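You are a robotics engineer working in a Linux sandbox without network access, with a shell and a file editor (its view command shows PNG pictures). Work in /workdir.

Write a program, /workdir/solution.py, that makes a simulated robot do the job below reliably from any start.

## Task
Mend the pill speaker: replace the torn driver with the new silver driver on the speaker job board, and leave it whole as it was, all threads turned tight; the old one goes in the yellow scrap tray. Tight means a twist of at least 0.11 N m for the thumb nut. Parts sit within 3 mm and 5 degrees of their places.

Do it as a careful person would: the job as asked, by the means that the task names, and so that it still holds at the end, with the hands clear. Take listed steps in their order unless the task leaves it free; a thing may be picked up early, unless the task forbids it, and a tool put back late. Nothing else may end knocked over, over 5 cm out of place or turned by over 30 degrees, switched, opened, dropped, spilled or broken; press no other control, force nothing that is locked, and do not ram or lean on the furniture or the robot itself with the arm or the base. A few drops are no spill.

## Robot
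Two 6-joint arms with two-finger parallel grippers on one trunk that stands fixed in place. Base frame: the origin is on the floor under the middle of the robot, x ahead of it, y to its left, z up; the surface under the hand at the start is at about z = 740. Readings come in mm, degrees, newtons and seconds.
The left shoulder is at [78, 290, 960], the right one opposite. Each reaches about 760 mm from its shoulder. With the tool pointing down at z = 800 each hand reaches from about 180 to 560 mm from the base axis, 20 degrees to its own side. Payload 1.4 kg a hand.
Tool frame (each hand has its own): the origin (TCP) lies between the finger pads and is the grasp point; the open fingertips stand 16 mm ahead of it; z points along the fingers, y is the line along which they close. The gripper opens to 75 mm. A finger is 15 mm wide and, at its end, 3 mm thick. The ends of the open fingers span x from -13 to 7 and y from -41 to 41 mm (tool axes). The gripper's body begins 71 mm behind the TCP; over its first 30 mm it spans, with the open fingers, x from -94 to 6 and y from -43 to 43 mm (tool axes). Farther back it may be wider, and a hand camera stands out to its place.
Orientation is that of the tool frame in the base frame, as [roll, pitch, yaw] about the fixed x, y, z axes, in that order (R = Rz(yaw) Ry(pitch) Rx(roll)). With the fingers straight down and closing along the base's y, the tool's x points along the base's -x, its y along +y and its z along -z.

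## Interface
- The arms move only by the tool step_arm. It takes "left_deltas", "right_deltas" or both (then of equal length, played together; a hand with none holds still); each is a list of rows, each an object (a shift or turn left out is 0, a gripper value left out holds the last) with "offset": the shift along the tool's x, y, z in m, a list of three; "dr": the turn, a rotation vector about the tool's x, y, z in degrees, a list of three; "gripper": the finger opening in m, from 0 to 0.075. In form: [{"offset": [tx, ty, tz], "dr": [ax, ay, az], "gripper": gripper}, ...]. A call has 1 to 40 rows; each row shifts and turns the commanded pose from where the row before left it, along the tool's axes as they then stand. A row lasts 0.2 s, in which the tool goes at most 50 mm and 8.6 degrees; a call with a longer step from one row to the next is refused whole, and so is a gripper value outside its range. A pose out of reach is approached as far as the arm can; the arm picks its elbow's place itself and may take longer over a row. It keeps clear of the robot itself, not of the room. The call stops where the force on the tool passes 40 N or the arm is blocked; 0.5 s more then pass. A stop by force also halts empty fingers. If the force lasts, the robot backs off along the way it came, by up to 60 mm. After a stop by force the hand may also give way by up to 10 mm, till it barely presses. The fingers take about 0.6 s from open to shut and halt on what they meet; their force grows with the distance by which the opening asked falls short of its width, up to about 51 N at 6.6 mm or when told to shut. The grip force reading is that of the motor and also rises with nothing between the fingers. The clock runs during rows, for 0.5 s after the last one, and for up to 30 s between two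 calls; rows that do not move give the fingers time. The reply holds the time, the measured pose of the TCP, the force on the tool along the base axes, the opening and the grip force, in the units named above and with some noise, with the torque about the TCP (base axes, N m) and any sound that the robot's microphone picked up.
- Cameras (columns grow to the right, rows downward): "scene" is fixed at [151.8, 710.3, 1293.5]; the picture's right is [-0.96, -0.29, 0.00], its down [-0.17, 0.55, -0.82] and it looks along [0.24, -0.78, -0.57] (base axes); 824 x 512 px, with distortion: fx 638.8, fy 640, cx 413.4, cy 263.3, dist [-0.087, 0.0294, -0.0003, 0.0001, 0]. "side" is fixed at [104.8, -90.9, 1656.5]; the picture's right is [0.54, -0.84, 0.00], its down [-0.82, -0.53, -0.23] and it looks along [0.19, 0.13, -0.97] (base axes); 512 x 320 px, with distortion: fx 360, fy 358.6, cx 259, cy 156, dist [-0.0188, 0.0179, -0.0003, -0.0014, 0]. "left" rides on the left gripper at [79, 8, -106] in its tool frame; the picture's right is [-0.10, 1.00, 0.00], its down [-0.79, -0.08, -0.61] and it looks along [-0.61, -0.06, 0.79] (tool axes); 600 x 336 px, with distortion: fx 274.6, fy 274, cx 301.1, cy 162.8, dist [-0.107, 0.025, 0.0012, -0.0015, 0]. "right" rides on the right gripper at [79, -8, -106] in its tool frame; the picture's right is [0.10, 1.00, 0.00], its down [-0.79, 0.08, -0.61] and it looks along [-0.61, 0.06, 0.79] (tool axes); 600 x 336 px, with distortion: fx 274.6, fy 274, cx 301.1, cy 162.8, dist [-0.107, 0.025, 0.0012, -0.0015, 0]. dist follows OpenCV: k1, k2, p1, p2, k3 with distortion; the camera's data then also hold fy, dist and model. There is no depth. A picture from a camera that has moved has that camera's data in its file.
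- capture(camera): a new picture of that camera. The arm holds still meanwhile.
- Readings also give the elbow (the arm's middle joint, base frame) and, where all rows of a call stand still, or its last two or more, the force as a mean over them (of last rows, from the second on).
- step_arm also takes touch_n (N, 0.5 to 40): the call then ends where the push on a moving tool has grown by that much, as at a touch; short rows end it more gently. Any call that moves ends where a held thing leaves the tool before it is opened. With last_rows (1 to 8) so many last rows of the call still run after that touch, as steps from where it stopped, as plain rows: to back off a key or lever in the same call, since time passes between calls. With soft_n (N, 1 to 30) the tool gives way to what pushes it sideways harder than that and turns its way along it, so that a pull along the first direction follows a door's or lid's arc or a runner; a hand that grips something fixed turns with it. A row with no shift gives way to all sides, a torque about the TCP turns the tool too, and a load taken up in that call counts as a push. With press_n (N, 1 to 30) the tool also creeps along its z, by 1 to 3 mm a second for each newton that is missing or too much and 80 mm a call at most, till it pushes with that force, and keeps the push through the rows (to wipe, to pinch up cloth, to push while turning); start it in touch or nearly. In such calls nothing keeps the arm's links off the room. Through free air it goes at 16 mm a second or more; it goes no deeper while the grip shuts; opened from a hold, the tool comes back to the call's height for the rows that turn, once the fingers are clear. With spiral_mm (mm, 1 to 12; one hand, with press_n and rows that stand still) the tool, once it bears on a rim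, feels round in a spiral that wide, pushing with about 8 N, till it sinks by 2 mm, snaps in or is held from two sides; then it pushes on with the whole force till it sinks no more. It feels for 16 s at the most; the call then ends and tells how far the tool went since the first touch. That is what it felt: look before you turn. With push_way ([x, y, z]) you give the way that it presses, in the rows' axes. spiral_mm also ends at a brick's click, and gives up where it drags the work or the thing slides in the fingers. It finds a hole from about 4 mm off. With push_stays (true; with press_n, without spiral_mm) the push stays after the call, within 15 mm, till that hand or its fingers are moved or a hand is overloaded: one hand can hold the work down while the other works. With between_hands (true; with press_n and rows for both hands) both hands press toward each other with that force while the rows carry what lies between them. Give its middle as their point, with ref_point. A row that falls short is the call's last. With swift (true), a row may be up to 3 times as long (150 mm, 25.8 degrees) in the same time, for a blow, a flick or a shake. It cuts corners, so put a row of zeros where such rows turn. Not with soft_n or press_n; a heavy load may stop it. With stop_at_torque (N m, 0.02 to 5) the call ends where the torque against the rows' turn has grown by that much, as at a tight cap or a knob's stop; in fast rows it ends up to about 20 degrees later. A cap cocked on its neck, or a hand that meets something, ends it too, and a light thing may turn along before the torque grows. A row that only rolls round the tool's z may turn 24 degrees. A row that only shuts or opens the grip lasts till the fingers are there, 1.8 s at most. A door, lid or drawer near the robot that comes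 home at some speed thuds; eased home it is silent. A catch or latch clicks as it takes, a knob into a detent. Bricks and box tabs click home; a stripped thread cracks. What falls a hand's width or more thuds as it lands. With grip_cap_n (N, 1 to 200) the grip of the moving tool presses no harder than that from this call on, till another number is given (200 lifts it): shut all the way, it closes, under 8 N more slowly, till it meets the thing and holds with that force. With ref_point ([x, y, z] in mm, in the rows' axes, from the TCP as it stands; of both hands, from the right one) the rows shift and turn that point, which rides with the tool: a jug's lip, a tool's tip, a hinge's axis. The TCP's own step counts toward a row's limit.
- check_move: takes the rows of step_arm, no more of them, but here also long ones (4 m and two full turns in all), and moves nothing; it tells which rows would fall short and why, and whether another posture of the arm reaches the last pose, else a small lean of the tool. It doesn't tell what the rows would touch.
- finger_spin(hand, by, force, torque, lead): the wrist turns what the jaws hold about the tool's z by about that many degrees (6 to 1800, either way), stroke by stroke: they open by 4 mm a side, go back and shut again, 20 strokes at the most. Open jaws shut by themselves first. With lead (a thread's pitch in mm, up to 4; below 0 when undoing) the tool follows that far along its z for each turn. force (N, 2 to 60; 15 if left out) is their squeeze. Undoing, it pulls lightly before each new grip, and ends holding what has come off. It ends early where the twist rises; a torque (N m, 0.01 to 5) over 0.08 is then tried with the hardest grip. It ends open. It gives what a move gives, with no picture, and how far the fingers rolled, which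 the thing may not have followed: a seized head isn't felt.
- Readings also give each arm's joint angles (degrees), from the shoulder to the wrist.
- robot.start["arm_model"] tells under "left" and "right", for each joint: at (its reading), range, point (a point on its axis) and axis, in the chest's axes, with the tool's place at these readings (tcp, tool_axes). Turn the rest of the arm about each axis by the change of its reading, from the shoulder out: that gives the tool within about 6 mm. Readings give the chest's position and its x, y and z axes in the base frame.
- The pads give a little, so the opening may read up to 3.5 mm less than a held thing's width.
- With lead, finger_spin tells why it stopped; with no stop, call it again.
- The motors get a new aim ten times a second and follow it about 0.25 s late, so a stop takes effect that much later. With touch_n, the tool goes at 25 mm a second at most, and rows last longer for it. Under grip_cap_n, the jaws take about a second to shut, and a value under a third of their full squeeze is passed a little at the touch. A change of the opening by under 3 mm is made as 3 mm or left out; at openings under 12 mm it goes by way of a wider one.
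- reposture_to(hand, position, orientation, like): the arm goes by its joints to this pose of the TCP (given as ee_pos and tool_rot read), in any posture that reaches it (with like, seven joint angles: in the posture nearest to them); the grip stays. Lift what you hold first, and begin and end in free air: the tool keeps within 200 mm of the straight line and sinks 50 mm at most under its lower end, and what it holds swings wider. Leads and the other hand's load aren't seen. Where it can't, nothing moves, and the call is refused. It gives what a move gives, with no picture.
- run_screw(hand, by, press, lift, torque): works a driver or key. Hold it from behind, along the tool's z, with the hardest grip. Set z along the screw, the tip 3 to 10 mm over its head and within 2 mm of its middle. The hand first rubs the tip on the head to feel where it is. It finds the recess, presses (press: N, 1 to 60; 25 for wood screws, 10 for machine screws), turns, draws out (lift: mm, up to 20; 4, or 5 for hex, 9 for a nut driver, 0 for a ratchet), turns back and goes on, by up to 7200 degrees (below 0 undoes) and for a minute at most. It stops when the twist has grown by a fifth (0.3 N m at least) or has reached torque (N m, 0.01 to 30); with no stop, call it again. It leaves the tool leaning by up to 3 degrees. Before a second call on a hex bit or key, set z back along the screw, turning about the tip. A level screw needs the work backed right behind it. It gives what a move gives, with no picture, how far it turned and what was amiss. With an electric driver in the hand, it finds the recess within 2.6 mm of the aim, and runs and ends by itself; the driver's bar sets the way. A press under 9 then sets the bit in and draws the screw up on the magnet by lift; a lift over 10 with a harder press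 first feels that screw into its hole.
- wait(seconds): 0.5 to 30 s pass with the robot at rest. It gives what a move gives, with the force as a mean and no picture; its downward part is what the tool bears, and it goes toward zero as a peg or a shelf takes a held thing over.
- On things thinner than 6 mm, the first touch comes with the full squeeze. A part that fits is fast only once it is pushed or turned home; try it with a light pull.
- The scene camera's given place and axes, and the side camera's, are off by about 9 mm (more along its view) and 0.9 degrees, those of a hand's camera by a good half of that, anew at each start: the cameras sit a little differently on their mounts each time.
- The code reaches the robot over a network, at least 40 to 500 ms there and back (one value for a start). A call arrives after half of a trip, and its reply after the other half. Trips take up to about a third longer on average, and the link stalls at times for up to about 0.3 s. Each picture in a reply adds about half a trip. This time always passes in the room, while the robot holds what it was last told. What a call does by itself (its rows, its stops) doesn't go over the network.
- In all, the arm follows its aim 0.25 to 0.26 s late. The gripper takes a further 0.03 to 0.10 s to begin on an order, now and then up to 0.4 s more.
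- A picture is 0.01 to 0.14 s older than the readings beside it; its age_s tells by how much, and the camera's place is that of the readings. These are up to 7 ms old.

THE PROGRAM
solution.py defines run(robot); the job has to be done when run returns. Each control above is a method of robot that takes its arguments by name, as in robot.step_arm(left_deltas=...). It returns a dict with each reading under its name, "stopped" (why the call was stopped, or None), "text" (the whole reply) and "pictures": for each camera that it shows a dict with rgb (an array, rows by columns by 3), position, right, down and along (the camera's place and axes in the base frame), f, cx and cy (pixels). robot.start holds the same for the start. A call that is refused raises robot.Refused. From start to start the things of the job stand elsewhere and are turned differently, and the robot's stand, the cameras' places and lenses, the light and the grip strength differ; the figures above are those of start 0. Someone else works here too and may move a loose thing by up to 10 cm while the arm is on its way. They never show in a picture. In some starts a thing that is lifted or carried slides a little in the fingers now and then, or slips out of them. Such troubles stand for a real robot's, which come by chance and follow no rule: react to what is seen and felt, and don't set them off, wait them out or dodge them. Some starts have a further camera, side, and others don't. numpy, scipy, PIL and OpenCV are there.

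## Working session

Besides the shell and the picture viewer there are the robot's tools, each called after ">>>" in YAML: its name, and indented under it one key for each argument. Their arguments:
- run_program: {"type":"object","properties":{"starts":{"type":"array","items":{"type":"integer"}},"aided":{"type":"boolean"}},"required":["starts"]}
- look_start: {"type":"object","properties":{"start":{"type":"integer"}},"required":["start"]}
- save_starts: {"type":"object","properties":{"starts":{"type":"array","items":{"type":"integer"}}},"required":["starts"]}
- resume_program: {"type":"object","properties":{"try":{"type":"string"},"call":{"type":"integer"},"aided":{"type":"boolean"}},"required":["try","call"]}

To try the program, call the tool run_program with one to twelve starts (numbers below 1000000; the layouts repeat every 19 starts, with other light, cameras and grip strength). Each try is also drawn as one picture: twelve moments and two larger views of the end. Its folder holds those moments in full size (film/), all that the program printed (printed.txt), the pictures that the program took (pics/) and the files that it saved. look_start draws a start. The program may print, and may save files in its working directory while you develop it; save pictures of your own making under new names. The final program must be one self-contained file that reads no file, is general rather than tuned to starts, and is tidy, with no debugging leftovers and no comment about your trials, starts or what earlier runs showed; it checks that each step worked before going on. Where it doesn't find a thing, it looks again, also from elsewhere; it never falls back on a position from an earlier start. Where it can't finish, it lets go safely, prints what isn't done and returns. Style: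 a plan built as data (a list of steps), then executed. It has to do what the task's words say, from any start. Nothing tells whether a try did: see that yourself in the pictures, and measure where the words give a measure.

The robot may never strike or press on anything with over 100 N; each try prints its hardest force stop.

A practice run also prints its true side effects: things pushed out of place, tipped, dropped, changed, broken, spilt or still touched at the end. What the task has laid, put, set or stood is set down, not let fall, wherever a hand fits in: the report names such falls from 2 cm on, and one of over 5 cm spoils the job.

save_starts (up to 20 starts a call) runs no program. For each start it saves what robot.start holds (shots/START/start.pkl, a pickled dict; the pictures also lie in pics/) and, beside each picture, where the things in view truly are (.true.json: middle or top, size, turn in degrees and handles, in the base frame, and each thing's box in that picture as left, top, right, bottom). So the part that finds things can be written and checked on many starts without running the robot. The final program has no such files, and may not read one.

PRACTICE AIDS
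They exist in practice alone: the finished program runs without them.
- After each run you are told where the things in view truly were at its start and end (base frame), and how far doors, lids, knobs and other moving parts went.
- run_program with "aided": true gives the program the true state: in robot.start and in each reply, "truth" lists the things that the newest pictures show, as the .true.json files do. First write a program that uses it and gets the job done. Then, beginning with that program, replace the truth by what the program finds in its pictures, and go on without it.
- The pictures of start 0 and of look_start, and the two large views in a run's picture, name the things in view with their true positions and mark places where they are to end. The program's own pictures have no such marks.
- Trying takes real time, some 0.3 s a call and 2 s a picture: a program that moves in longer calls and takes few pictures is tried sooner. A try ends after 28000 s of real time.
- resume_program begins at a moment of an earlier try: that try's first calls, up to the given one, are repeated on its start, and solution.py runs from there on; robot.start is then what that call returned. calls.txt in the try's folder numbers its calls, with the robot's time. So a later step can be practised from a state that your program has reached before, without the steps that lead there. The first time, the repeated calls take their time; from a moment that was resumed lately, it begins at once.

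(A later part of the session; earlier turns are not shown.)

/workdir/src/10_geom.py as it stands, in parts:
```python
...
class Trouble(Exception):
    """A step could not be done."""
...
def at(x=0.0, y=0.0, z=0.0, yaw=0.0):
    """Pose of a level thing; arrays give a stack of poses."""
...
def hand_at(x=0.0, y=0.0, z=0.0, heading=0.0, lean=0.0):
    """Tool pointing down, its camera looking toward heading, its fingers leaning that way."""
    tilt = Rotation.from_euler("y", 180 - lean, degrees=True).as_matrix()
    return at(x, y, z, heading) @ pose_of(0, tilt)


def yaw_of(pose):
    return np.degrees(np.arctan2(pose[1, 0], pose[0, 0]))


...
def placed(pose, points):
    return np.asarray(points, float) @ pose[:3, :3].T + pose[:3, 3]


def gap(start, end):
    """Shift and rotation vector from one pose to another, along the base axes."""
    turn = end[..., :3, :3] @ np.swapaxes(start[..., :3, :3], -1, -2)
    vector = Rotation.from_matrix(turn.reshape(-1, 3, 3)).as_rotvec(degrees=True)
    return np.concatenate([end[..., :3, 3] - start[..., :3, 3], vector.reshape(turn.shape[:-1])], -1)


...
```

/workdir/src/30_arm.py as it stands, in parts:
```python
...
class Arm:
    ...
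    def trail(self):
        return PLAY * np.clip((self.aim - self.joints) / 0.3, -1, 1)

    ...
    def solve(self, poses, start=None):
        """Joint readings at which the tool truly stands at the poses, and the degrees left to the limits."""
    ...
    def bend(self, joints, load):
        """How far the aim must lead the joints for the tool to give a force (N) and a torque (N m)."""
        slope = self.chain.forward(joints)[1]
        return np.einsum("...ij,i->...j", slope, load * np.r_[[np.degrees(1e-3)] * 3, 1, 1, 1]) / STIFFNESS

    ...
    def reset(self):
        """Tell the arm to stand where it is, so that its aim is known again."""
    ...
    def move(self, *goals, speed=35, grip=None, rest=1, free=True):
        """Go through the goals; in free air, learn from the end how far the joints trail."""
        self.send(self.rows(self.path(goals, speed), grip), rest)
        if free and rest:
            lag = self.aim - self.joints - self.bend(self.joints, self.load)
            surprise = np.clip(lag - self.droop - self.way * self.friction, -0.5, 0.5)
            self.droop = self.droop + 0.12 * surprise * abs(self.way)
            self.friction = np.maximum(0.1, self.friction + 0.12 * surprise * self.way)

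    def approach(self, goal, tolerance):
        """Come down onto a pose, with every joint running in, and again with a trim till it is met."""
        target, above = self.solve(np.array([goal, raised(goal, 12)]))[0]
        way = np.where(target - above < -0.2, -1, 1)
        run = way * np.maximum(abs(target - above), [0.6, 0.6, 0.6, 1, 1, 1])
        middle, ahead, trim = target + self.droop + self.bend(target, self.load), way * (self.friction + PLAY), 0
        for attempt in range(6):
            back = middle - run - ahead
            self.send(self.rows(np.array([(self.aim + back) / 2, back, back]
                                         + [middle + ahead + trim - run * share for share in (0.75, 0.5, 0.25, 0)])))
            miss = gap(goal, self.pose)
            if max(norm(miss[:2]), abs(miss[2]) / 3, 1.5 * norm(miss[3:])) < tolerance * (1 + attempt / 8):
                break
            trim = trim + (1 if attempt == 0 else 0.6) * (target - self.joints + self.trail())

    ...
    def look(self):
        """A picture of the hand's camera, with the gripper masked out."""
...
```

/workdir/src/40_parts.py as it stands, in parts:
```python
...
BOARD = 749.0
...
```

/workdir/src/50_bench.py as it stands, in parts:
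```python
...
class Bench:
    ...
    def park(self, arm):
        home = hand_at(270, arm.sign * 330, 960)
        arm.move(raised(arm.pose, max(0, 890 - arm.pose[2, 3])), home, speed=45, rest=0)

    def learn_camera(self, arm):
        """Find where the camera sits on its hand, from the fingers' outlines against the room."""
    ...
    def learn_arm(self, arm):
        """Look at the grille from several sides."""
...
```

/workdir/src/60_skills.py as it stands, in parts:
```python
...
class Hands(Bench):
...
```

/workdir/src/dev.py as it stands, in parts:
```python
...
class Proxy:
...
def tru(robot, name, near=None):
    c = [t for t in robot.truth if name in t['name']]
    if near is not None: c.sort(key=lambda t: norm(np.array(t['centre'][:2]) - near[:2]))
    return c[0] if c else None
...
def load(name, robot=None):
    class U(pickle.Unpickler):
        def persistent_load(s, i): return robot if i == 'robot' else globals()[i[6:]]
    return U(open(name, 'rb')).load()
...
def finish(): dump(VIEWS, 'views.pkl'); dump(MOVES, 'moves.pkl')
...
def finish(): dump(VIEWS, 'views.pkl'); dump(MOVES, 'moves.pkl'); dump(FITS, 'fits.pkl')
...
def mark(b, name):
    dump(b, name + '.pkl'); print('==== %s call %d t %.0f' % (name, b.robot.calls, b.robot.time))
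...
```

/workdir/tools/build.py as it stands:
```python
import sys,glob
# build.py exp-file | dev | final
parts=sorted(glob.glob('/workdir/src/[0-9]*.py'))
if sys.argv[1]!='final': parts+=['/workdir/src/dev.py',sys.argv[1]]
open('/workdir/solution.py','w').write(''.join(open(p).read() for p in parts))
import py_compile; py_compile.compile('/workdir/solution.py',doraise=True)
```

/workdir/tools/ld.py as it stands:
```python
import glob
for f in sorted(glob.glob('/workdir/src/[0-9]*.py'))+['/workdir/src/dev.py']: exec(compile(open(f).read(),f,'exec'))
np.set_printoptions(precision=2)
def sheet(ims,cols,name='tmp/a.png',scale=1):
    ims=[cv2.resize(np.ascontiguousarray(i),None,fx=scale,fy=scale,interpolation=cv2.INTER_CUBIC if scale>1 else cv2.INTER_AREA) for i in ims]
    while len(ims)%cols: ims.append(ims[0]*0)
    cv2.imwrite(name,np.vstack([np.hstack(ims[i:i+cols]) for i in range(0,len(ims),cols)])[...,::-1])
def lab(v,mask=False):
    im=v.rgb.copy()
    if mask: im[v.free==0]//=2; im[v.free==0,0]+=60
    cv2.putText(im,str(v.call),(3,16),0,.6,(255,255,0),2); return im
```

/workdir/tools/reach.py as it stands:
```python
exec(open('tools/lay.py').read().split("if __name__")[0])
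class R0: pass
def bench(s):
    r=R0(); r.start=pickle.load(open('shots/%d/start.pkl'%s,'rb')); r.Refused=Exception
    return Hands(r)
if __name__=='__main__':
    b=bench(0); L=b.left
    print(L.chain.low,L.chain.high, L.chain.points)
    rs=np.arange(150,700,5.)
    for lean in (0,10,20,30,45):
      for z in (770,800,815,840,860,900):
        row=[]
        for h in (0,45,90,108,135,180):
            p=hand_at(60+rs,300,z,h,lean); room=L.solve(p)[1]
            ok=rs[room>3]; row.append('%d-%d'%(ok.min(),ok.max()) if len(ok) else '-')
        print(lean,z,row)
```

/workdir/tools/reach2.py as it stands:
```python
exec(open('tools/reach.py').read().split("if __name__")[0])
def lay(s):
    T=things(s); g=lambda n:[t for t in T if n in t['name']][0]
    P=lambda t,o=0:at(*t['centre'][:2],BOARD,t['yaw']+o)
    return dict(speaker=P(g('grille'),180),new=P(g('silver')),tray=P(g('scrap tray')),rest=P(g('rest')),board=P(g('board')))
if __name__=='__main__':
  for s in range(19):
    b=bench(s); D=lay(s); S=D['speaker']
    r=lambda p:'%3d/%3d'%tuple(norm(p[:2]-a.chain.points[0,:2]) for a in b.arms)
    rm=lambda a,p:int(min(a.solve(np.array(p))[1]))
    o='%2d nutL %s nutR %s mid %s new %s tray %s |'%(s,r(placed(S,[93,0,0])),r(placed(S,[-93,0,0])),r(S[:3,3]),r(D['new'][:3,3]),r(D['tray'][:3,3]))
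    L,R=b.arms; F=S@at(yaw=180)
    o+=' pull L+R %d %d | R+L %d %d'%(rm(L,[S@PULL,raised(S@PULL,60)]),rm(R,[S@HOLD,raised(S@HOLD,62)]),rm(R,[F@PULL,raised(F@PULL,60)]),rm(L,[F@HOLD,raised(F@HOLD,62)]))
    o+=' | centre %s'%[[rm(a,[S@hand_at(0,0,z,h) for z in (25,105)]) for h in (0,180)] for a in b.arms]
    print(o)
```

```bash
cd /workdir && cat > tools/lib.py <<'EOF'
import json,glob,sys,time
exec(open('tools/ld.py').read())
def things(s):
    T={}
    for f in glob.glob('shots/%d/pics/*.true.json'%s):
        for t in json.load(open(f))['things']:
            if 'centre' in t and 'size' in t and 'foot_top_z' in t: T[(t['name'],tuple(t['centre']))]=t
    return list(T.values())
class R0: pass
def bench(s,cls=None):
    r=R0(); r.start=pickle.load(open('shots/%d/start.pkl'%s,'rb')); r.Refused=Exception
    return (cls or Hands)(r)
def lay(s):
    T=things(s); g=lambda n:[t for t in T if n in t['name']][0]
    P=lambda t,o=0:at(*t['centre'][:2],BOARD,t['yaw']+o)
    return dict(speaker=P(g('grille'),180),new=P(g('silver')),tray=P(g('scrap tray')),rest=P(g('rest')),board=P(g('board')))
EOF
python - <<'EOF'
s=open('tools/reach2.py').read()
s="exec(open('tools/lib.py').read())\n"+s[s.index("if __name__=='__main__'"):]
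open('tools/reach2.py','w').write(s)
EOF
python tools/reach2.py
```

```text
 0 nutL 394/608 nutR 432/436 mid 403/521 new 266/617 tray 477/294 | pull L+R 20 59 | R+L 50 25 | centre [[22, 30], [-90, -37]]
 1 nutL 442/634 nutR 587/593 mid 511/606 new 434/762 tray 636/488 | pull L+R 55 -90 | R+L -90 62 | centre [[-20, -90], [-90, -90]]
 2 nutL 429/625 nutR 477/466 mid 444/543 new 254/570 tray 572/435 | pull L+R 27 65 | R+L 61 31 | centre [[18, 22], [-90, -28]]
 3 nutL 423/633 nutR 555/567 mid 484/594 new 419/827 tray 592/496 | pull L+R 51 -90 | R+L -90 58 | centre [[-13, 0], [-90, -90]]
 4 nutL 489/625 nutR 566/500 mid 521/558 new 372/524 tray 606/366 | pull L+R 34 49 | R+L 51 35 | centre [[7, -90], [-90, -90]]
 5 nutL 363/621 nutR 499/547 mid 426/578 new 410/774 tray 525/420 | pull L+R 35 -90 | R+L -90 40 | centre [[-15, 22], [-90, -90]]
 6 nutL 483/725 nutR 501/571 mid 483/646 new 362/645 tray 607/504 | pull L+R 6 -90 | R+L 28 17 | centre [[17, 15], [-90, -90]]
 7 nutL 344/579 nutR 431/426 mid 379/500 new 219/638 tray 489/293 | pull L+R 40 57 | R+L 50 40 | centre [[5, 31], [-90, -24]]
 8 nutL 379/542 nutR 516/444 mid 443/487 new 298/620 tray 457/264 | pull L+R 40 50 | R+L 45 45 | centre [[-15, 18], [5, 0]]
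 9 nutL 398/586 nutR 477/437 mid 429/508 new 349/655 tray 392/336 | pull L+R 41 61 | R+L 54 43 | centre [[7, 24], [-90, -22]]
10 nutL 388/825 nutR 351/656 mid 358/739 new 529/881 tray 532/646 | pull L+R -10 -90 | R+L -90 -3 | centre [[35, 23], [-90, -90]]
11 nutL 346/577 nutR 471/465 mid 402/516 new 362/689 tray 551/420 | pull L+R 33 51 | R+L 48 37 | centre [[-10, 27], [-90, -5]]
12 nutL 407/646 nutR 498/528 mid 445/583 new 469/793 tray 429/427 | pull L+R 44 33 | R+L 42 50 | centre [[3, 20], [-90, -90]]
13 nutL 379/587 nutR 465/441 mid 414/511 new 357/685 tray 401/351 | pull L+R 43 63 | R+L 56 46 | centre [[5, 26], [-90, -20]]
14 nutL 417/724 nutR 451/575 mid 424/647 new 285/635 tray 484/376 | pull L+R 19 -90 | R+L 22 24 | centre [[23, 26], [-90, -90]]
15 nutL 405/669 nutR 517/582 mid 455/620 new 324/715 tray 583/428 | pull L+R 47 -90 | R+L -90 55 | centre [[-4, 16], [-90, -90]]
16 nutL 209/685 nutR 258/521 mid 216/602 new 346/535 tray 517/415 | pull L+R 6 46 | R+L 58 12 | centre [[10, 16], [-90, -90]]
17 nutL 488/568 nutR 563/430 mid 519/495 new 409/698 tray 669/415 | pull L+R 33 60 | R+L 53 34 | centre [[8, -90], [-90, -16]]
18 nutL 345/622 nutR 464/518 mid 398/565 new 388/794 tray 501/382 | pull L+R 34 36 | R+L 42 37 | centre [[-7, 28], [-90, -90]]
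```

```bash
cd /workdir && cat > tools/t9.py <<'EOF'
exec(open('tools/lib.py').read())
print([int(yaw_of(lay(s)['new'])) for s in range(19)])
names={}
for s in range(19):
    for t in things(s): names.setdefault(t['name'],[]).append((s,[int(c) for c in t['centre'][:2]],int(t['foot_top_z'][1])))
for k,v in names.items():
    if not any(w in k for w in ('speaker','driver','tray','rest','reel','caddy')): print(k,v)
sheet([cv2.resize(pickle.load(open('shots/%d/start.pkl'%s,'rb'))['pictures']['scene']['rgb'],(618,384),interpolation=cv2.INTER_AREA) for s in (1,3,4,10,12,14,16,17,18)],3)
b=bench(0); p=hand_at(np.random.uniform(200,600,10000),np.random.uniform(-100,500,10000),800,np.random.uniform(-100,100,10000))
t=time.time(); b.left.solve(p); print(time.time()-t)
EOF
python tools/t9.py
```

```text
[-83, -148, -39, -14, 41, 80, -165, -154, 63, 23, -157, -58, 134, 111, 108, -101, -5, -127, 168]
flux tin [(1, [331, -460], 770), (3, [331, -410], 770), (5, [231, -410], 770), (11, [231, -510], 770), (12, [281, -410], 770), (13, [181, -460], 770)]
0.3442521095275879
```

View /workdir/tmp/a.png

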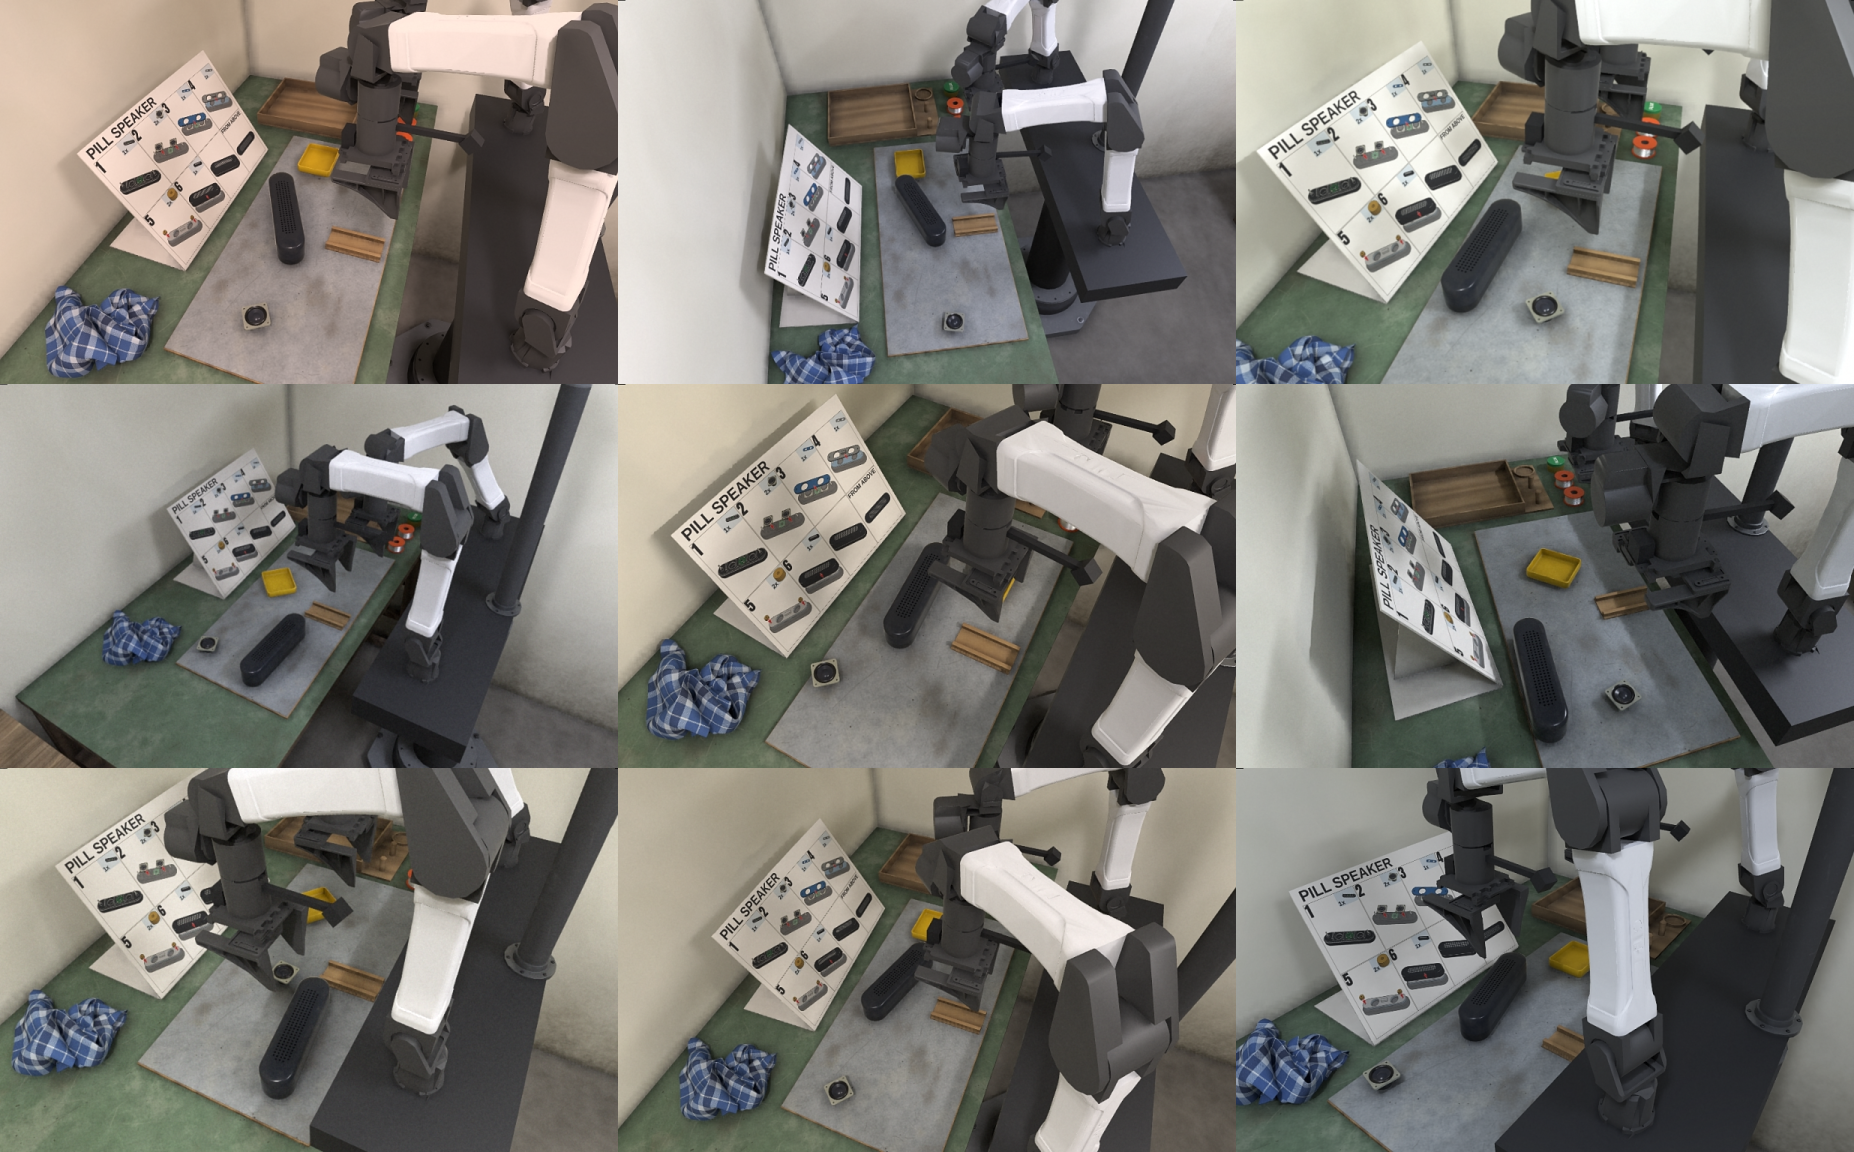

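```bash
cd /workdir
python - <<'EOF'
import re
s=open('src/30_arm.py').read()
s=s.replace('''        if free and rest:
            lag = self.aim - self.joints - self.bend(self.joints, self.load)
            surprise = np.clip(lag - self.droop - self.way * self.friction, -0.5, 0.5)
            self.droop = self.droop + 0.12 * surprise * abs(self.way)
            self.friction = np.maximum(0.1, self.friction + 0.12 * surprise * self.way)
''','''        if free and rest:
            surprise = np.clip(self.lag() - self.way * self.friction, -0.5, 0.5)
            self.droop = self.droop + 0.12 * surprise * abs(self.way)
            self.friction = np.maximum(0.1, self.friction + 0.12 * surprise * self.way)

    def lag(self):
        """How far friction keeps the joints from their aim, with the tool in free air."""
        lag = self.aim - self.joints - self.droop - self.bend(self.joints, self.load)
        if (abs(lag) - self.friction).max() > 2:
            self.reset()
            raise Trouble(f"the {self.side} arm is held back")
        return lag
''')
s=s.replace('''            miss = gap(goal, self.pose)
            if max(''','''            self.lag()
            miss = gap(goal, self.pose)
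            if max(''')
s=s.replace("trim = trim + (1 if attempt == 0 else 0.6) * (target - self.joints + self.trail())","trim = np.clip(trim + (1 if attempt == 0 else 0.6) * (target - self.joints + self.trail()), -1, 1)")
open('src/30_arm.py','w').write(s)
s=open('src/50_bench.py').read()
s=s.replace("home = hand_at(270, arm.sign * 330, 960)","home = hand_at(230, arm.sign * 470, 970, arm.sign * 30)")
open('src/50_bench.py','w').write(s)
EOF
cat > exp/e16.py <<'EOF'
OVER = ((250, 330, 0, 5), (380, 330, 0, 10), (370, 130, 0, 15), (250, 110, 0, 5), (290, 20, -50, 20))
def over(b, arm):
    for x, y, h, lean in OVER:
        arm.move(hand_at(x, arm.sign * y, 960, arm.sign * h, lean), speed=45, rest=2); arm.look()
def run(robot):
    robot = Proxy(robot); b = Hands(robot); L, R = b.arms
    try:
        t = tru(robot, 'grille'); b.speaker = at(*t['centre'][:2], BOARD, t['yaw'] + 180)
        for a in (R, L): b.learn_camera(a); b.park(a)
        over(b, L); b.learn_arm(L); print(len(b.sightings)); over(b, L); b.park(L); mark(b, 'left')
        try: b.learn_arm(R)
        except Trouble as e: print(e)
        print(len(b.sightings)); over(b, R); b.park(R); mark(b, 'both')
    finally:
        finish()
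EOF
python tools/build.py exp/e16.py
```

```text
(no output)
```

>>> run_program:
  starts: [1,4,10,16,3,14,17,18]
  aided: true

```text
start 1: the program crashed; ended at 120 s after 72 calls; force stops 1, the hardest at 40 N; side effects: none; picture: runs/028_start1/film.png
truly, at the start (base frame, mm): pill speaker housing middle [526.0, 89.0, 776.0], turned -63.0 degrees; silver driver middle [494.0, 327.0, 762.0], turned -148.0 degrees; pill speaker grille middle [526.0, 89.0, 790.0], turned -63.0 degrees; yellow scrap tray top [521.0, -138.0, 753.0], turned 90.0 degrees; parts rest middle [368.0, 98.0, 756.0], turned -90.0 degrees; solder reel middle [331.0, -290.0, 754.0], turned -85.0 degrees; speaker job board middle [463.0, 98.0, 744.0], turned -90.0 degrees; scrap tray middle [521.0, -138.0, 759.0], turned -90.0 degrees; solder reel middle [331.0, -376.0, 754.0], turned -94.0 degrees; flux tin middle [331.0, -460.0, 755.0], turned -90.0 degrees; wooden caddy middle [571.0, -380.0, 762.0], turned -90.0 degrees
truly, at the end (base frame, mm): pill speaker housing middle [526.0, 89.0, 776.0], turned -63.0 degrees; silver driver middle [494.0, 327.0, 762.0], turned -148.0 degrees; pill speaker grille middle [526.0, 89.0, 790.0], turned -63.0 degrees; yellow scrap tray top [521.0, -138.0, 753.0], turned 90.0 degrees; flux tin middle [331.0, -460.0, 755.0], turned -90.0 degrees; solder reel middle [331.0, -376.0, 754.0], turned -94.0 degrees; solder reel middle [331.0, -290.0, 754.0], turned -85.0 degrees; wooden caddy middle [571.0, -380.0, 762.0], turned -90.0 degrees
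']
   ! 32 None ['the right forearm leant on something, up to 20 N']
   ! 34 None ['the right forearm leant on something, up to 20 N']
   ! 36 None ['the right forearm leant on something, up to 20 N']
   ! 38 None ['the right forearm leant on something, up to 20 N']
   ! 40 None ['the right forearm leant on something, up to 20 N']
   ! 42 None ['the right forearm leant on something, up to 20 N']
7
   ! 44 None ['the right forearm leant on something, up to 21 N']
   ! 46 None ['the right forearm leant on something, up to 20 N']
   ! 48 None ['the right forearm leant on something, up to 21 N']
   ! 50 None ['the right forearm leant on something, up to 19 N']
   ! 52 None ['the right forearm leant on something, up to 20 N']
   ! 54 None ['the right forearm leant on something, up to 22 N']
==== left call 54 t 86
   ! 55 None ['the right forearm leant on something, up to 19 N']
10
   ! 72 stopped in row 18 (right hand): the force on the tool passed its limit at 40 N (the readings are from after the stop); the commanded pose is now the measured one ['the right forearm leant on something, up to 13 N', 'stops so far: 1, the hardest at 40 N', 'stopped in row 18 (right hand): the force on the tool passed its limit at 40 N (the readings are from after the stop); the commanded pose is now the measured one']
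Traceback (most recent call last):
  File "solution.py", line 1320, in run
    print(len(b.sightings)); over(b, R); b.park(R); mark(b, 'both')
                                         ~~~~~~^^^
  File "solution.py", line 775, in park
    arm.move(raised(arm.pose, max(0, 890 - arm.pose[2, 3])), home, speed=45, rest=0)
    ~~~~~~~~^^^^^^^^^^^^^^^^^^^^^^^^^^^^^^^^^^^^^^^^^^^^^^^^^^^^^^^^^^^^^^^^^^^^^^^^
  File "solution.py", line 620, in move
    self.send(self.rows(self.path(goals, speed), grip), rest)
    ~~~~~~~~~^^^^^^^^^^^^^^^^^^^^^^^^^^^^^^^^^^^^^^^^^^^^^^^^
  File "solution.py", line 1283, in send
    try: return _send(self, rows, rest, **o)
                ~~~~~^^^^^^^^^^^^^^^^^^^^^^^
  File "solution.py", line 606, in send
    raise Trouble(f"the {self.side} arm {reply['stopped'].split(';')[0]}")
<run_path>.Trouble: the right arm stopped in row 18 (right hand): the force on the tool passed its limit at 40 N (the readings are from after the stop)

start 4: the program ran to its end; ended at 104 s after 70 calls; force stops 0; side effects: none; picture: runs/028_start4/film.png
truly, at the start (base frame, mm): pill speaker housing middle [508.0, 34.0, 776.0], turned -96.0 degrees; silver driver middle [382.0, 114.0, 762.0], turned 41.0 degrees; pill speaker grille middle [508.0, 34.0, 790.0], turned -96.0 degrees; yellow scrap tray top [411.0, -195.0, 753.0], turned -60.0 degrees; parts rest middle [310.0, -5.0, 756.0], turned -91.0 degrees; scrap tray middle [411.0, -195.0, 759.0], turned 120.0 degrees; speaker job board middle [405.0, -7.0, 744.0], turned -91.0 degrees; solder reel middle [281.0, -390.0, 754.0], turned -85.0 degrees; solder reel middle [281.0, -476.0, 754.0], turned -94.0 degrees; speaker leaflet middle [710.0, -66.0, 873.0], turned -96.0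 degrees
truly, at the end (base frame, mm): pill speaker housing middle [508.0, 34.0, 776.0], turned -96.0 degrees; silver driver middle [382.0, 114.0, 762.0], turned 41.0 degrees; pill speaker grille middle [508.0, 34.0, 790.0], turned -96.0 degrees; yellow scrap tray top [411.0, -195.0, 753.0], turned -60.0 degrees; solder reel middle [281.0, -476.0, 754.0], turned -94.0 degrees; solder reel middle [281.0, -390.0, 754.0], turned -85.0 degrees; flux tin middle [281.0, -560.0, 755.0], turned -90.0 degrees; wooden caddy middle [521.0, -480.0, 762.0], turned -90.0 degrees; scrap tray middle [411.0, -195.0, 759.0], turned 120.0 degrees
5
==== left call 50 t 71
9
==== both call 70 t 104

start 10: the program crashed; ended at 17 s after 9 calls; force stops 0; side effects: none; picture: runs/028_start10/film.png
truly, at the start (base frame, mm): pill speaker housing middle [415.0, 349.0, 776.0], turned -94.0 degrees; silver driver middle [577.0, 414.0, 762.0], turned -157.0 degrees; pill speaker grille middle [415.0, 349.0, 790.0], turned -94.0 degrees; yellow scrap tray top [558.0, 112.0, 753.0], turned -45.0 degrees; parts rest middle [369.0, 158.0, 756.0], turned -89.0 degrees; speaker job board middle [464.0, 160.0, 744.0], turned -89.0 degrees; scrap tray middle [558.0, 112.0, 759.0], turned 135.0 degrees; solder reel middle [331.0, -240.0, 754.0], turned -85.0 degrees; solder reel middle [331.0, -326.0, 754.0], turned -94.0 degrees
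truly, at the end (base frame, mm): pill speaker housing middle [415.0, 349.0, 776.0], turned -94.0 degrees; silver driver middle [577.0, 414.0, 762.0], turned -157.0 degrees; pill speaker grille middle [415.0, 349.0, 790.0], turned -94.0 degrees; yellow scrap tray top [558.0, 112.0, 753.0], turned -45.0 degrees; flux tin middle [331.0, -410.0, 755.0], turned -90.0 degrees; solder reel middle [331.0, -326.0, 754.0], turned -94.0 degrees; solder reel middle [331.0, -240.0, 754.0], turned -85.0 degrees; parts rest middle [369.0, 158.0, 756.0], turned -89.0 degrees; speaker job board middle [464.0, 160.0, 744.0], turned -89.0 degrees; wooden caddy middle [571.0, -330.0, 762.0], turned -90.0 degrees; scrap tray middle [558.0, 112.0, 759.0], turned 135.0 degrees
   ! 9 stopped in row 15 (right hand): the arm was blocked (forearm on something outside); the commanded pose is now the measured one ['the right forearm leant on something, up to 23 N', 'stops so far: 1', 'stopped in row 15 (right hand): the arm was blocked (forearm on something outside); the commanded pose is now the measured one']
Traceback (most recent call last):
  File "solution.py", line 1316, in run
    for a in (R, L): b.learn_camera(a); b.park(a)
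                                        ~~~~~~^^^
  File "solution.py", line 775, in park
    arm.move(raised(arm.pose, max(0, 890 - arm.pose[2, 3])), home, speed=45, rest=0)
    ~~~~~~~~^^^^^^^^^^^^^^^^^^^^^^^^^^^^^^^^^^^^^^^^^^^^^^^^^^^^^^^^^^^^^^^^^^^^^^^^
  File "solution.py", line 620, in move
    self.send(self.rows(self.path(goals, speed), grip), rest)
    ~~~~~~~~~^^^^^^^^^^^^^^^^^^^^^^^^^^^^^^^^^^^^^^^^^^^^^^^^
  File "solution.py", line 1283, in send
    try: return _send(self, rows, rest, **o)
                ~~~~~^^^^^^^^^^^^^^^^^^^^^^^
  File "solution.py", line 606, in send
    raise Trouble(f"the {self.side} arm {reply['stopped'].split(';')[0]}")
<run_path>.Trouble: the right arm stopped in row 15 (right hand): the arm was blocked (forearm on something outside)

start 16: the program crashed; ended at 13 s after 9 calls; force stops 1, the hardest at 40 N; side effects: none; picture: runs/028_start16/film.png
truly, at the start (base frame, mm): pill speaker housing middle [273.0, 263.0, 776.0], turned -83.0 degrees; silver driver middle [367.0, 139.0, 762.0], turned -5.0 degrees; pill speaker grille middle [273.0, 263.0, 790.0], turned -83.0 degrees; yellow scrap tray top [412.0, -80.0, 753.0], turned 53.0 degrees; parts rest middle [246.0, 87.0, 756.0], turned -89.0 degrees; speaker job board middle [341.0, 88.0, 744.0], turned -89.0 degrees; scrap tray middle [412.0, -80.0, 759.0], turned -127.0 degrees; solder reel middle [231.0, -290.0, 754.0], turned -85.0 degrees; speaker leaflet middle [653.0, 75.0, 873.0], turned -90.0 degrees
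truly, at the end (base frame, mm): pill speaker housing middle [273.0, 263.0, 776.0], turned -83.0 degrees; silver driver middle [367.0, 139.0, 762.0], turned -5.0 degrees; pill speaker grille middle [273.0, 263.0, 790.0], turned -83.0 degrees; yellow scrap tray top [412.0, -80.0, 753.0], turned 53.0 degrees; flux tin middle [231.0, -460.0, 755.0], turned -90.0 degrees; solder reel middle [231.0, -376.0, 754.0], turned -94.0 degrees; solder reel middle [231.0, -290.0, 754.0], turned -85.0 degrees; parts rest middle [246.0, 87.0, 756.0], turned -89.0 degrees; speaker job board middle [341.0, 88.0, 744.0], turned -89.0 degrees; wooden caddy middle [471.0, -380.0, 762.0], turned -90.0 degrees
   ! 9 stopped in row 15 (right hand): the force on the tool passed its limit at 40 N (the readings are from after the stop); the commanded pose is now the measured one ['the right forearm leant on something, up to 11 N', 'stops so far: 1, the hardest at 40 N', 'stopped in row 15 (right hand): the force on the tool passed its limit at 40 N (the readings are from after the stop); the commanded pose is now the measured one']
Traceback (most recent call last):
  File "solution.py", line 1316, in run
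    for a in (R, L): b.learn_camera(a); b.park(a)
                                        ~~~~~~^^^
  File "solution.py", line 775, in park
    arm.move(raised(arm.pose, max(0, 890 - arm.pose[2, 3])), home, speed=45, rest=0)
    ~~~~~~~~^^^^^^^^^^^^^^^^^^^^^^^^^^^^^^^^^^^^^^^^^^^^^^^^^^^^^^^^^^^^^^^^^^^^^^^^
  File "solution.py", line 620, in move
    self.send(self.rows(self.path(goals, speed), grip), rest)
    ~~~~~~~~~^^^^^^^^^^^^^^^^^^^^^^^^^^^^^^^^^^^^^^^^^^^^^^^^
  File "solution.py", line 1283, in send
    try: return _send(self, rows, rest, **o)
                ~~~~~^^^^^^^^^^^^^^^^^^^^^^^
  File "solution.py", line 606, in send
    raise Trouble(f"the {self.side} arm {reply['stopped'].split(';')[0]}")
<run_path>.Trouble: the right arm stopped in row 15 (right hand): the force on the tool passed its limit at 40 N (the readings are from after the stop)

start 3: the program crashed; ended at 14 s after 9 calls; force stops 0; side effects: none; picture: runs/028_start3/film.png
truly, at the start (base frame, mm): pill speaker housing middle [501.0, 98.0, 776.0], turned -69.0 degrees; silver driver middle [461.0, 424.0, 762.0], turned -14.0 degrees; pill speaker grille middle [501.0, 98.0, 790.0], turned -69.0 degrees; yellow scrap tray top [509.0, -87.0, 753.0], turned 89.0 degrees; parts rest middle [358.0, 151.0, 756.0], turned -91.0 degrees; speaker job board middle [453.0, 149.0, 744.0], turned -91.0 degrees; solder reel middle [331.0, -240.0, 754.0], turned -85.0 degrees; scrap tray middle [509.0, -87.0, 759.0], turned -91.0 degrees; solder reel middle [331.0, -326.0, 754.0], turned -94.0 degrees; flux tin middle [331.0, -410.0, 755.0], turned -90.0 degrees
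truly, at the end (base frame, mm): pill speaker housing middle [501.0, 98.0, 776.0], turned -69.0 degrees; silver driver middle [461.0, 424.0, 762.0], turned -14.0 degrees; pill speaker grille middle [501.0, 98.0, 790.0], turned -69.0 degrees; yellow scrap tray top [509.0, -87.0, 753.0], turned 89.0 degrees; parts rest middle [358.0, 151.0, 756.0], turned -91.0 degrees; flux tin middle [331.0, -410.0, 755.0], turned -90.0 degrees; speaker job board middle [453.0, 149.0, 744.0], turned -91.0 degrees; solder reel middle [331.0, -326.0, 754.0], turned -94.0 degrees; solder reel middle [331.0, -240.0, 754.0], turned -85.0 degrees; scrap tray middle [509.0, -87.0, 759.0], turned -91.0 degrees; wooden caddy middle [571.0, -330.0, 762.0], turned -90.0 degrees
   ! 9 stopped in row 15 (right hand): the arm was blocked (forearm on something outside); the commanded pose is now the measured one ['the right forearm leant on something, up to 22 N', 'stops so far: 1', 'stopped in row 15 (right hand): the arm was blocked (forearm on something outside); the commanded pose is now the measured one']
Traceback (most recent call last):
  File "solution.py", line 1316, in run
    for a in (R, L): b.learn_camera(a); b.park(a)
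                                        ~~~~~~^^^
  File "solution.py", line 775, in park
    arm.move(raised(arm.pose, max(0, 890 - arm.pose[2, 3])), home, speed=45, rest=0)
    ~~~~~~~~^^^^^^^^^^^^^^^^^^^^^^^^^^^^^^^^^^^^^^^^^^^^^^^^^^^^^^^^^^^^^^^^^^^^^^^^
  File "solution.py", line 620, in move
    self.send(self.rows(self.path(goals, speed), grip), rest)
    ~~~~~~~~~^^^^^^^^^^^^^^^^^^^^^^^^^^^^^^^^^^^^^^^^^^^^^^^^
  File "solution.py", line 1283, in send
    try: return _send(self, rows, rest, **o)
                ~~~~~^^^^^^^^^^^^^^^^^^^^^^^
  File "solution.py", line 606, in send
    raise Trouble(f"the {self.side} arm {reply['stopped'].split(';')[0]}")
<run_path>.Trouble: the right arm stopped in row 15 (right hand): the arm was blocked (forearm on something outside)

start 14: the program ran to its end; ended at 108 s after 70 calls; force stops 0; side effects: none; picture: runs/028_start14/film.png
truly, at the start (base frame, mm): pill speaker housing middle [473.0, 199.0, 776.0], turned -93.0 degrees; silver driver middle [344.0, 269.0, 762.0], turned 108.0 degrees; pill speaker grille middle [473.0, 199.0, 790.0], turned -93.0 degrees; yellow scrap tray top [364.0, -78.0, 753.0], turned -40.0 degrees; parts rest middle [250.0, 56.0, 756.0], turned -90.0 degrees; scrap tray middle [364.0, -78.0, 759.0], turned 140.0 degrees; speaker job board middle [345.0, 57.0, 744.0], turned -90.0 degrees; solder reel middle [231.0, -340.0, 754.0], turned -85.0 degrees; speaker leaflet middle [649.0, -20.0, 873.0], turned -85.0 degrees
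truly, at the end (base frame, mm): pill speaker housing middle [473.0, 199.0, 776.0], turned -93.0 degrees; silver driver middle [344.0, 269.0, 762.0], turned 108.0 degrees; pill speaker grille middle [473.0, 199.0, 790.0], turned -93.0 degrees; yellow scrap tray top [364.0, -78.0, 753.0], turned -40.0 degrees; flux tin middle [231.0, -510.0, 755.0], turned -90.0 degrees; solder reel middle [231.0, -426.0, 754.0], turned -94.0 degrees; solder reel middle [231.0, -340.0, 754.0], turned -85.0 degrees; wooden caddy middle [471.0, -430.0, 762.0], turned -90.0 degrees; yellow knob middle [329.0, 810.0, 749.0], turned -94.0 degrees
7
==== left call 54 t 81
the right camera doesn't find the grille
9
==== both call 70 t 108

start 17: the program ran to its end; ended at 127 s after 76 calls; force stops 0; side effects: none; picture: runs/028_start17/film.png
truly, at the start (base frame, mm): pill speaker housing middle [469.0, -20.0, 776.0], turned -104.0 degrees; silver driver middle [468.0, 267.0, 762.0], turned -127.0 degrees; pill speaker grille middle [469.0, -20.0, 790.0], turned -104.0 degrees; yellow scrap tray top [470.0, -230.0, 753.0], turned 91.0 degrees; parts rest middle [312.0, 3.0, 756.0], turned -89.0 degrees; scrap tray middle [470.0, -230.0, 759.0], turned -89.0 degrees; speaker job board middle [407.0, 4.0, 744.0], turned -89.0 degrees; solder reel middle [281.0, -390.0, 754.0], turned -85.0 degrees; solder reel middle [281.0, -476.0, 754.0], turned -94.0 degrees; speaker leaflet middle [708.0, -43.0, 873.0], turned -86.0 degrees
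truly, at the end (base frame, mm): pill speaker housing middle [469.0, -20.0, 776.0], turned -104.0 degrees; silver driver middle [468.0, 267.0, 762.0], turned -127.0 degrees; pill speaker grille middle [469.0, -20.0, 790.0], turned -104.0 degrees; yellow scrap tray top [470.0, -230.0, 753.0], turned 91.0 degrees; solder reel middle [281.0, -476.0, 754.0], turned -94.0 degrees; flux tin middle [281.0, -560.0, 755.0], turned -90.0 degrees; solder reel middle [281.0, -390.0, 754.0], turned -85.0 degrees; wooden caddy middle [521.0, -480.0, 762.0], turned -90.0 degrees; scrap tray middle [470.0, -230.0, 759.0], turned -89.0 degrees
5
==== left call 50 t 80
12
==== both call 76 t 127

start 18: the program crashed; ended at 16 s after 9 calls; force stops 0; side effects: none; picture: runs/028_start18/film.png
truly, at the start (base frame, mm): pill speaker housing middle [422.0, 134.0, 776.0], turned -74.0 degrees; silver driver middle [435.0, 400.0, 762.0], turned 168.0 degrees; pill speaker grille middle [422.0, 134.0, 790.0], turned -74.0 degrees; yellow scrap tray top [378.0, -88.0, 753.0], turned 90.0 degrees; speaker job board middle [318.0, 147.0, 744.0], turned -90.0 degrees; scrap tray middle [378.0, -88.0, 759.0], turned -90.0 degrees; parts rest middle [223.0, 147.0, 756.0], turned -90.0 degrees; solder reel middle [181.0, -240.0, 754.0], turned -85.0 degrees; speaker leaflet middle [623.0, 139.0, 873.0], turned -90.0 degrees; solder reel middle [181.0, -326.0, 754.0], turned -94.0 degrees; wooden caddy middle [421.0, -330.0, 762.0], turned -90.0 degrees; blue cloth middle [597.0, 484.0, 762.0], its own corners [[616.0, 422.0, 741.0], [535.0, 392.0, 758.0], [568.0, 547.0, 741.0], [738.0, 439.0, 760.0]], 19% lying open
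truly, at the end (base frame, mm): pill speaker housing middle [422.0, 134.0, 776.0], turned -74.0 degrees; silver driver middle [435.0, 400.0, 762.0], turned 168.0 degrees; pill speaker grille middle [422.0, 134.0, 790.0], turned -74.0 degrees; yellow scrap tray top [378.0, -88.0, 753.0], turned 90.0 degrees; speaker job board middle [318.0, 147.0, 744.0], turned -90.0 degrees; parts rest middle [223.0, 147.0, 756.0], turned -90.0 degrees; flux tin middle [181.0, -410.0, 755.0], turned -90.0 degrees; solder reel middle [181.0, -326.0, 754.0], turned -94.0 degrees; solder reel middle [181.0, -240.0, 754.0], turned -85.0 degrees; speaker leaflet middle [623.0, 139.0, 873.0], turned -90.0 degrees; wooden caddy middle [421.0, -330.0, 762.0], turned -90.0 degrees; scrap tray middle [378.0, -88.0, 759.0], turned -90.0 degrees; blue cloth middle [597.0, 484.0, 762.0], its own corners [[616.0, 422.0, 741.0], [535.0, 392.0, 758.0], [568.0, 547.0, 741.0], [738.0, 439.0, 760.0]], 19% lying open
   ! 9 stopped in row 15 (right hand): the arm was blocked (forearm on something outside); the commanded pose is now the measured one ['the right forearm leant on something, up to 43 N', 'hardest press of base, trunk or arm so far: 39 N', 'stops so far: 1', 'stopped in row 15 (right hand): the arm was blocked (forearm on something outside); the commanded pose is now the measured one']
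Traceback (most recent call last):
  File "solution.py", line 1316, in run
    for a in (R, L): b.learn_camera(a); b.park(a)
                                        ~~~~~~^^^
  File "solution.py", line 775, in park
    arm.move(raised(arm.pose, max(0, 890 - arm.pose[2, 3])), home, speed=45, rest=0)
    ~~~~~~~~^^^^^^^^^^^^^^^^^^^^^^^^^^^^^^^^^^^^^^^^^^^^^^^^^^^^^^^^^^^^^^^^^^^^^^^^
  File "solution.py", line 620, in move
    self.send(self.rows(self.path(goals, speed), grip), rest)
    ~~~~~~~~~^^^^^^^^^^^^^^^^^^^^^^^^^^^^^^^^^^^^^^^^^^^^^^^^
  File "solution.py", line 1283, in send
    try: return _send(self, rows, rest, **o)
                ~~~~~^^^^^^^^^^^^^^^^^^^^^^^
  File "solution.py", line 606, in send
    raise Trouble(f"the {self.side} arm {reply['stopped'].split(';')[0]}")
<run_path>.Trouble: the right arm stopped in row 15 (right hand): the arm was blocked (forearm on something outside)
```

```bash
cd /workdir && ls runs/028_start18/film; python - <<'EOF'
exec(open('tools/lib.py').read())
fs=sorted(glob.glob('runs/028_start18/film/*'))
ims=[cv2.imread(f)[...,::-1] for f in fs]
print([i.shape for i in ims])
sheet([cv2.resize(i,(700,435)) for i in ims[-2:]],2)
for s in (18,3,10,16,1):
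    M=load('runs/028_start%d/moves.pkl'%s); m=M[-1]; b=bench(s); R=b.right
    print(s,m['q'],m['pose'][:3,3], 'j6 axis pt',placed(m['pose'],[-44,0,-190]), lay(s)['board'][1,3])
EOF
```

```text
00_0s.png
01_0s.png
02_6s.png
03_6s.png
04_6s.png
05_6s.png
06_11s.png
07_11s.png
08_11s.png
09_11s.png
10_16s.png
11_16s.png
[(400, 640, 3), (400, 640, 3), (400, 640, 3), (400, 640, 3), (400, 640, 3), (400, 640, 3), (400, 640, 3), (400, 640, 3), (400, 640, 3), (400, 640, 3), (400, 640, 3), (400, 640, 3)]
18 [-32.59  -7.7  105.    78.19  87.05 -11.44] [ 238.  -413.8 1006.8] j6 axis pt [ 261.07 -429.81 1199.8 ] 147.0
3 [-33.33  -7.84 106.79  74.13  86.13 -10.07] [ 247.  -418.7  998.9] j6 axis pt [ 260.93 -434.05 1192.82] 149.0
10 [-32.29  -9.6  107.16  74.41  83.49 -10.7 ] [ 249.7 -407.  1003.7] j6 axis pt [ 256.32 -427.05 1197.58] 160.0
16 [-39.55  -1.24 105.94  72.43  89.56 -10.73] [ 237.  -455.2  977.6] j6 axis pt [ 267.24 -471.45 1169.58] 88.0
1 [-39.49   0.71 106.39  73.51  89.41 -10.87] [ 228.49 -448.85  972.86] j6 axis pt [ 270.73 -469.22 1162.17] 98.0
```

View /workdir/tmp/a.png

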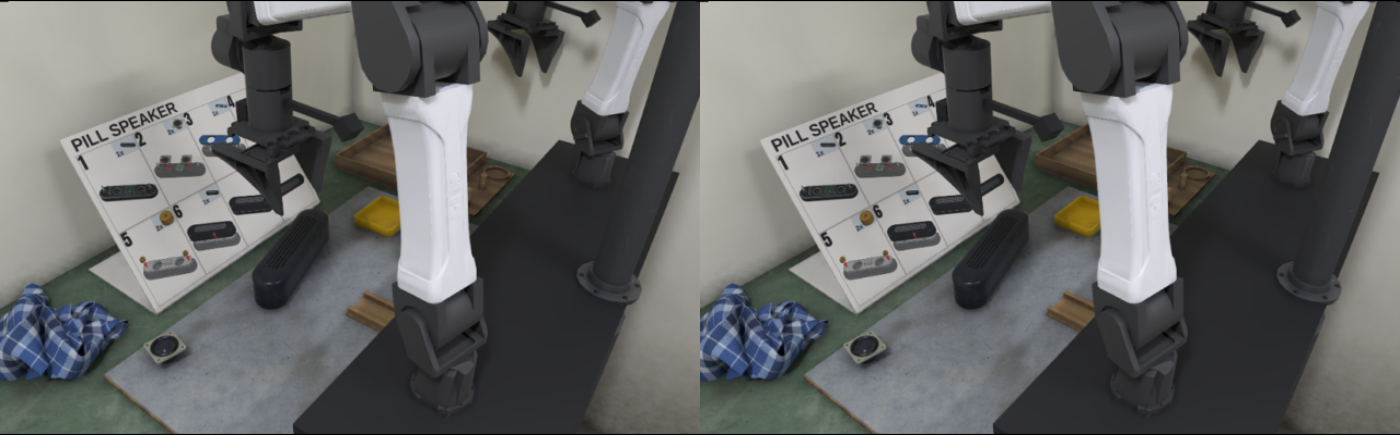

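```bash
cd /workdir && sed -i 's/home = hand_at(230, arm.sign \* 470, 970, arm.sign \* 30)/home = hand_at(270, arm.sign * 320, 960)/' src/50_bench.py && sed -i 's/((250, 330, 0, 5), (380, 330, 0, 10)/((250, 310, 0, 5), (380, 310, 0, 10)/' exp/e16.py && python tools/build.py exp/e16.py
```

```text
(no output)
```

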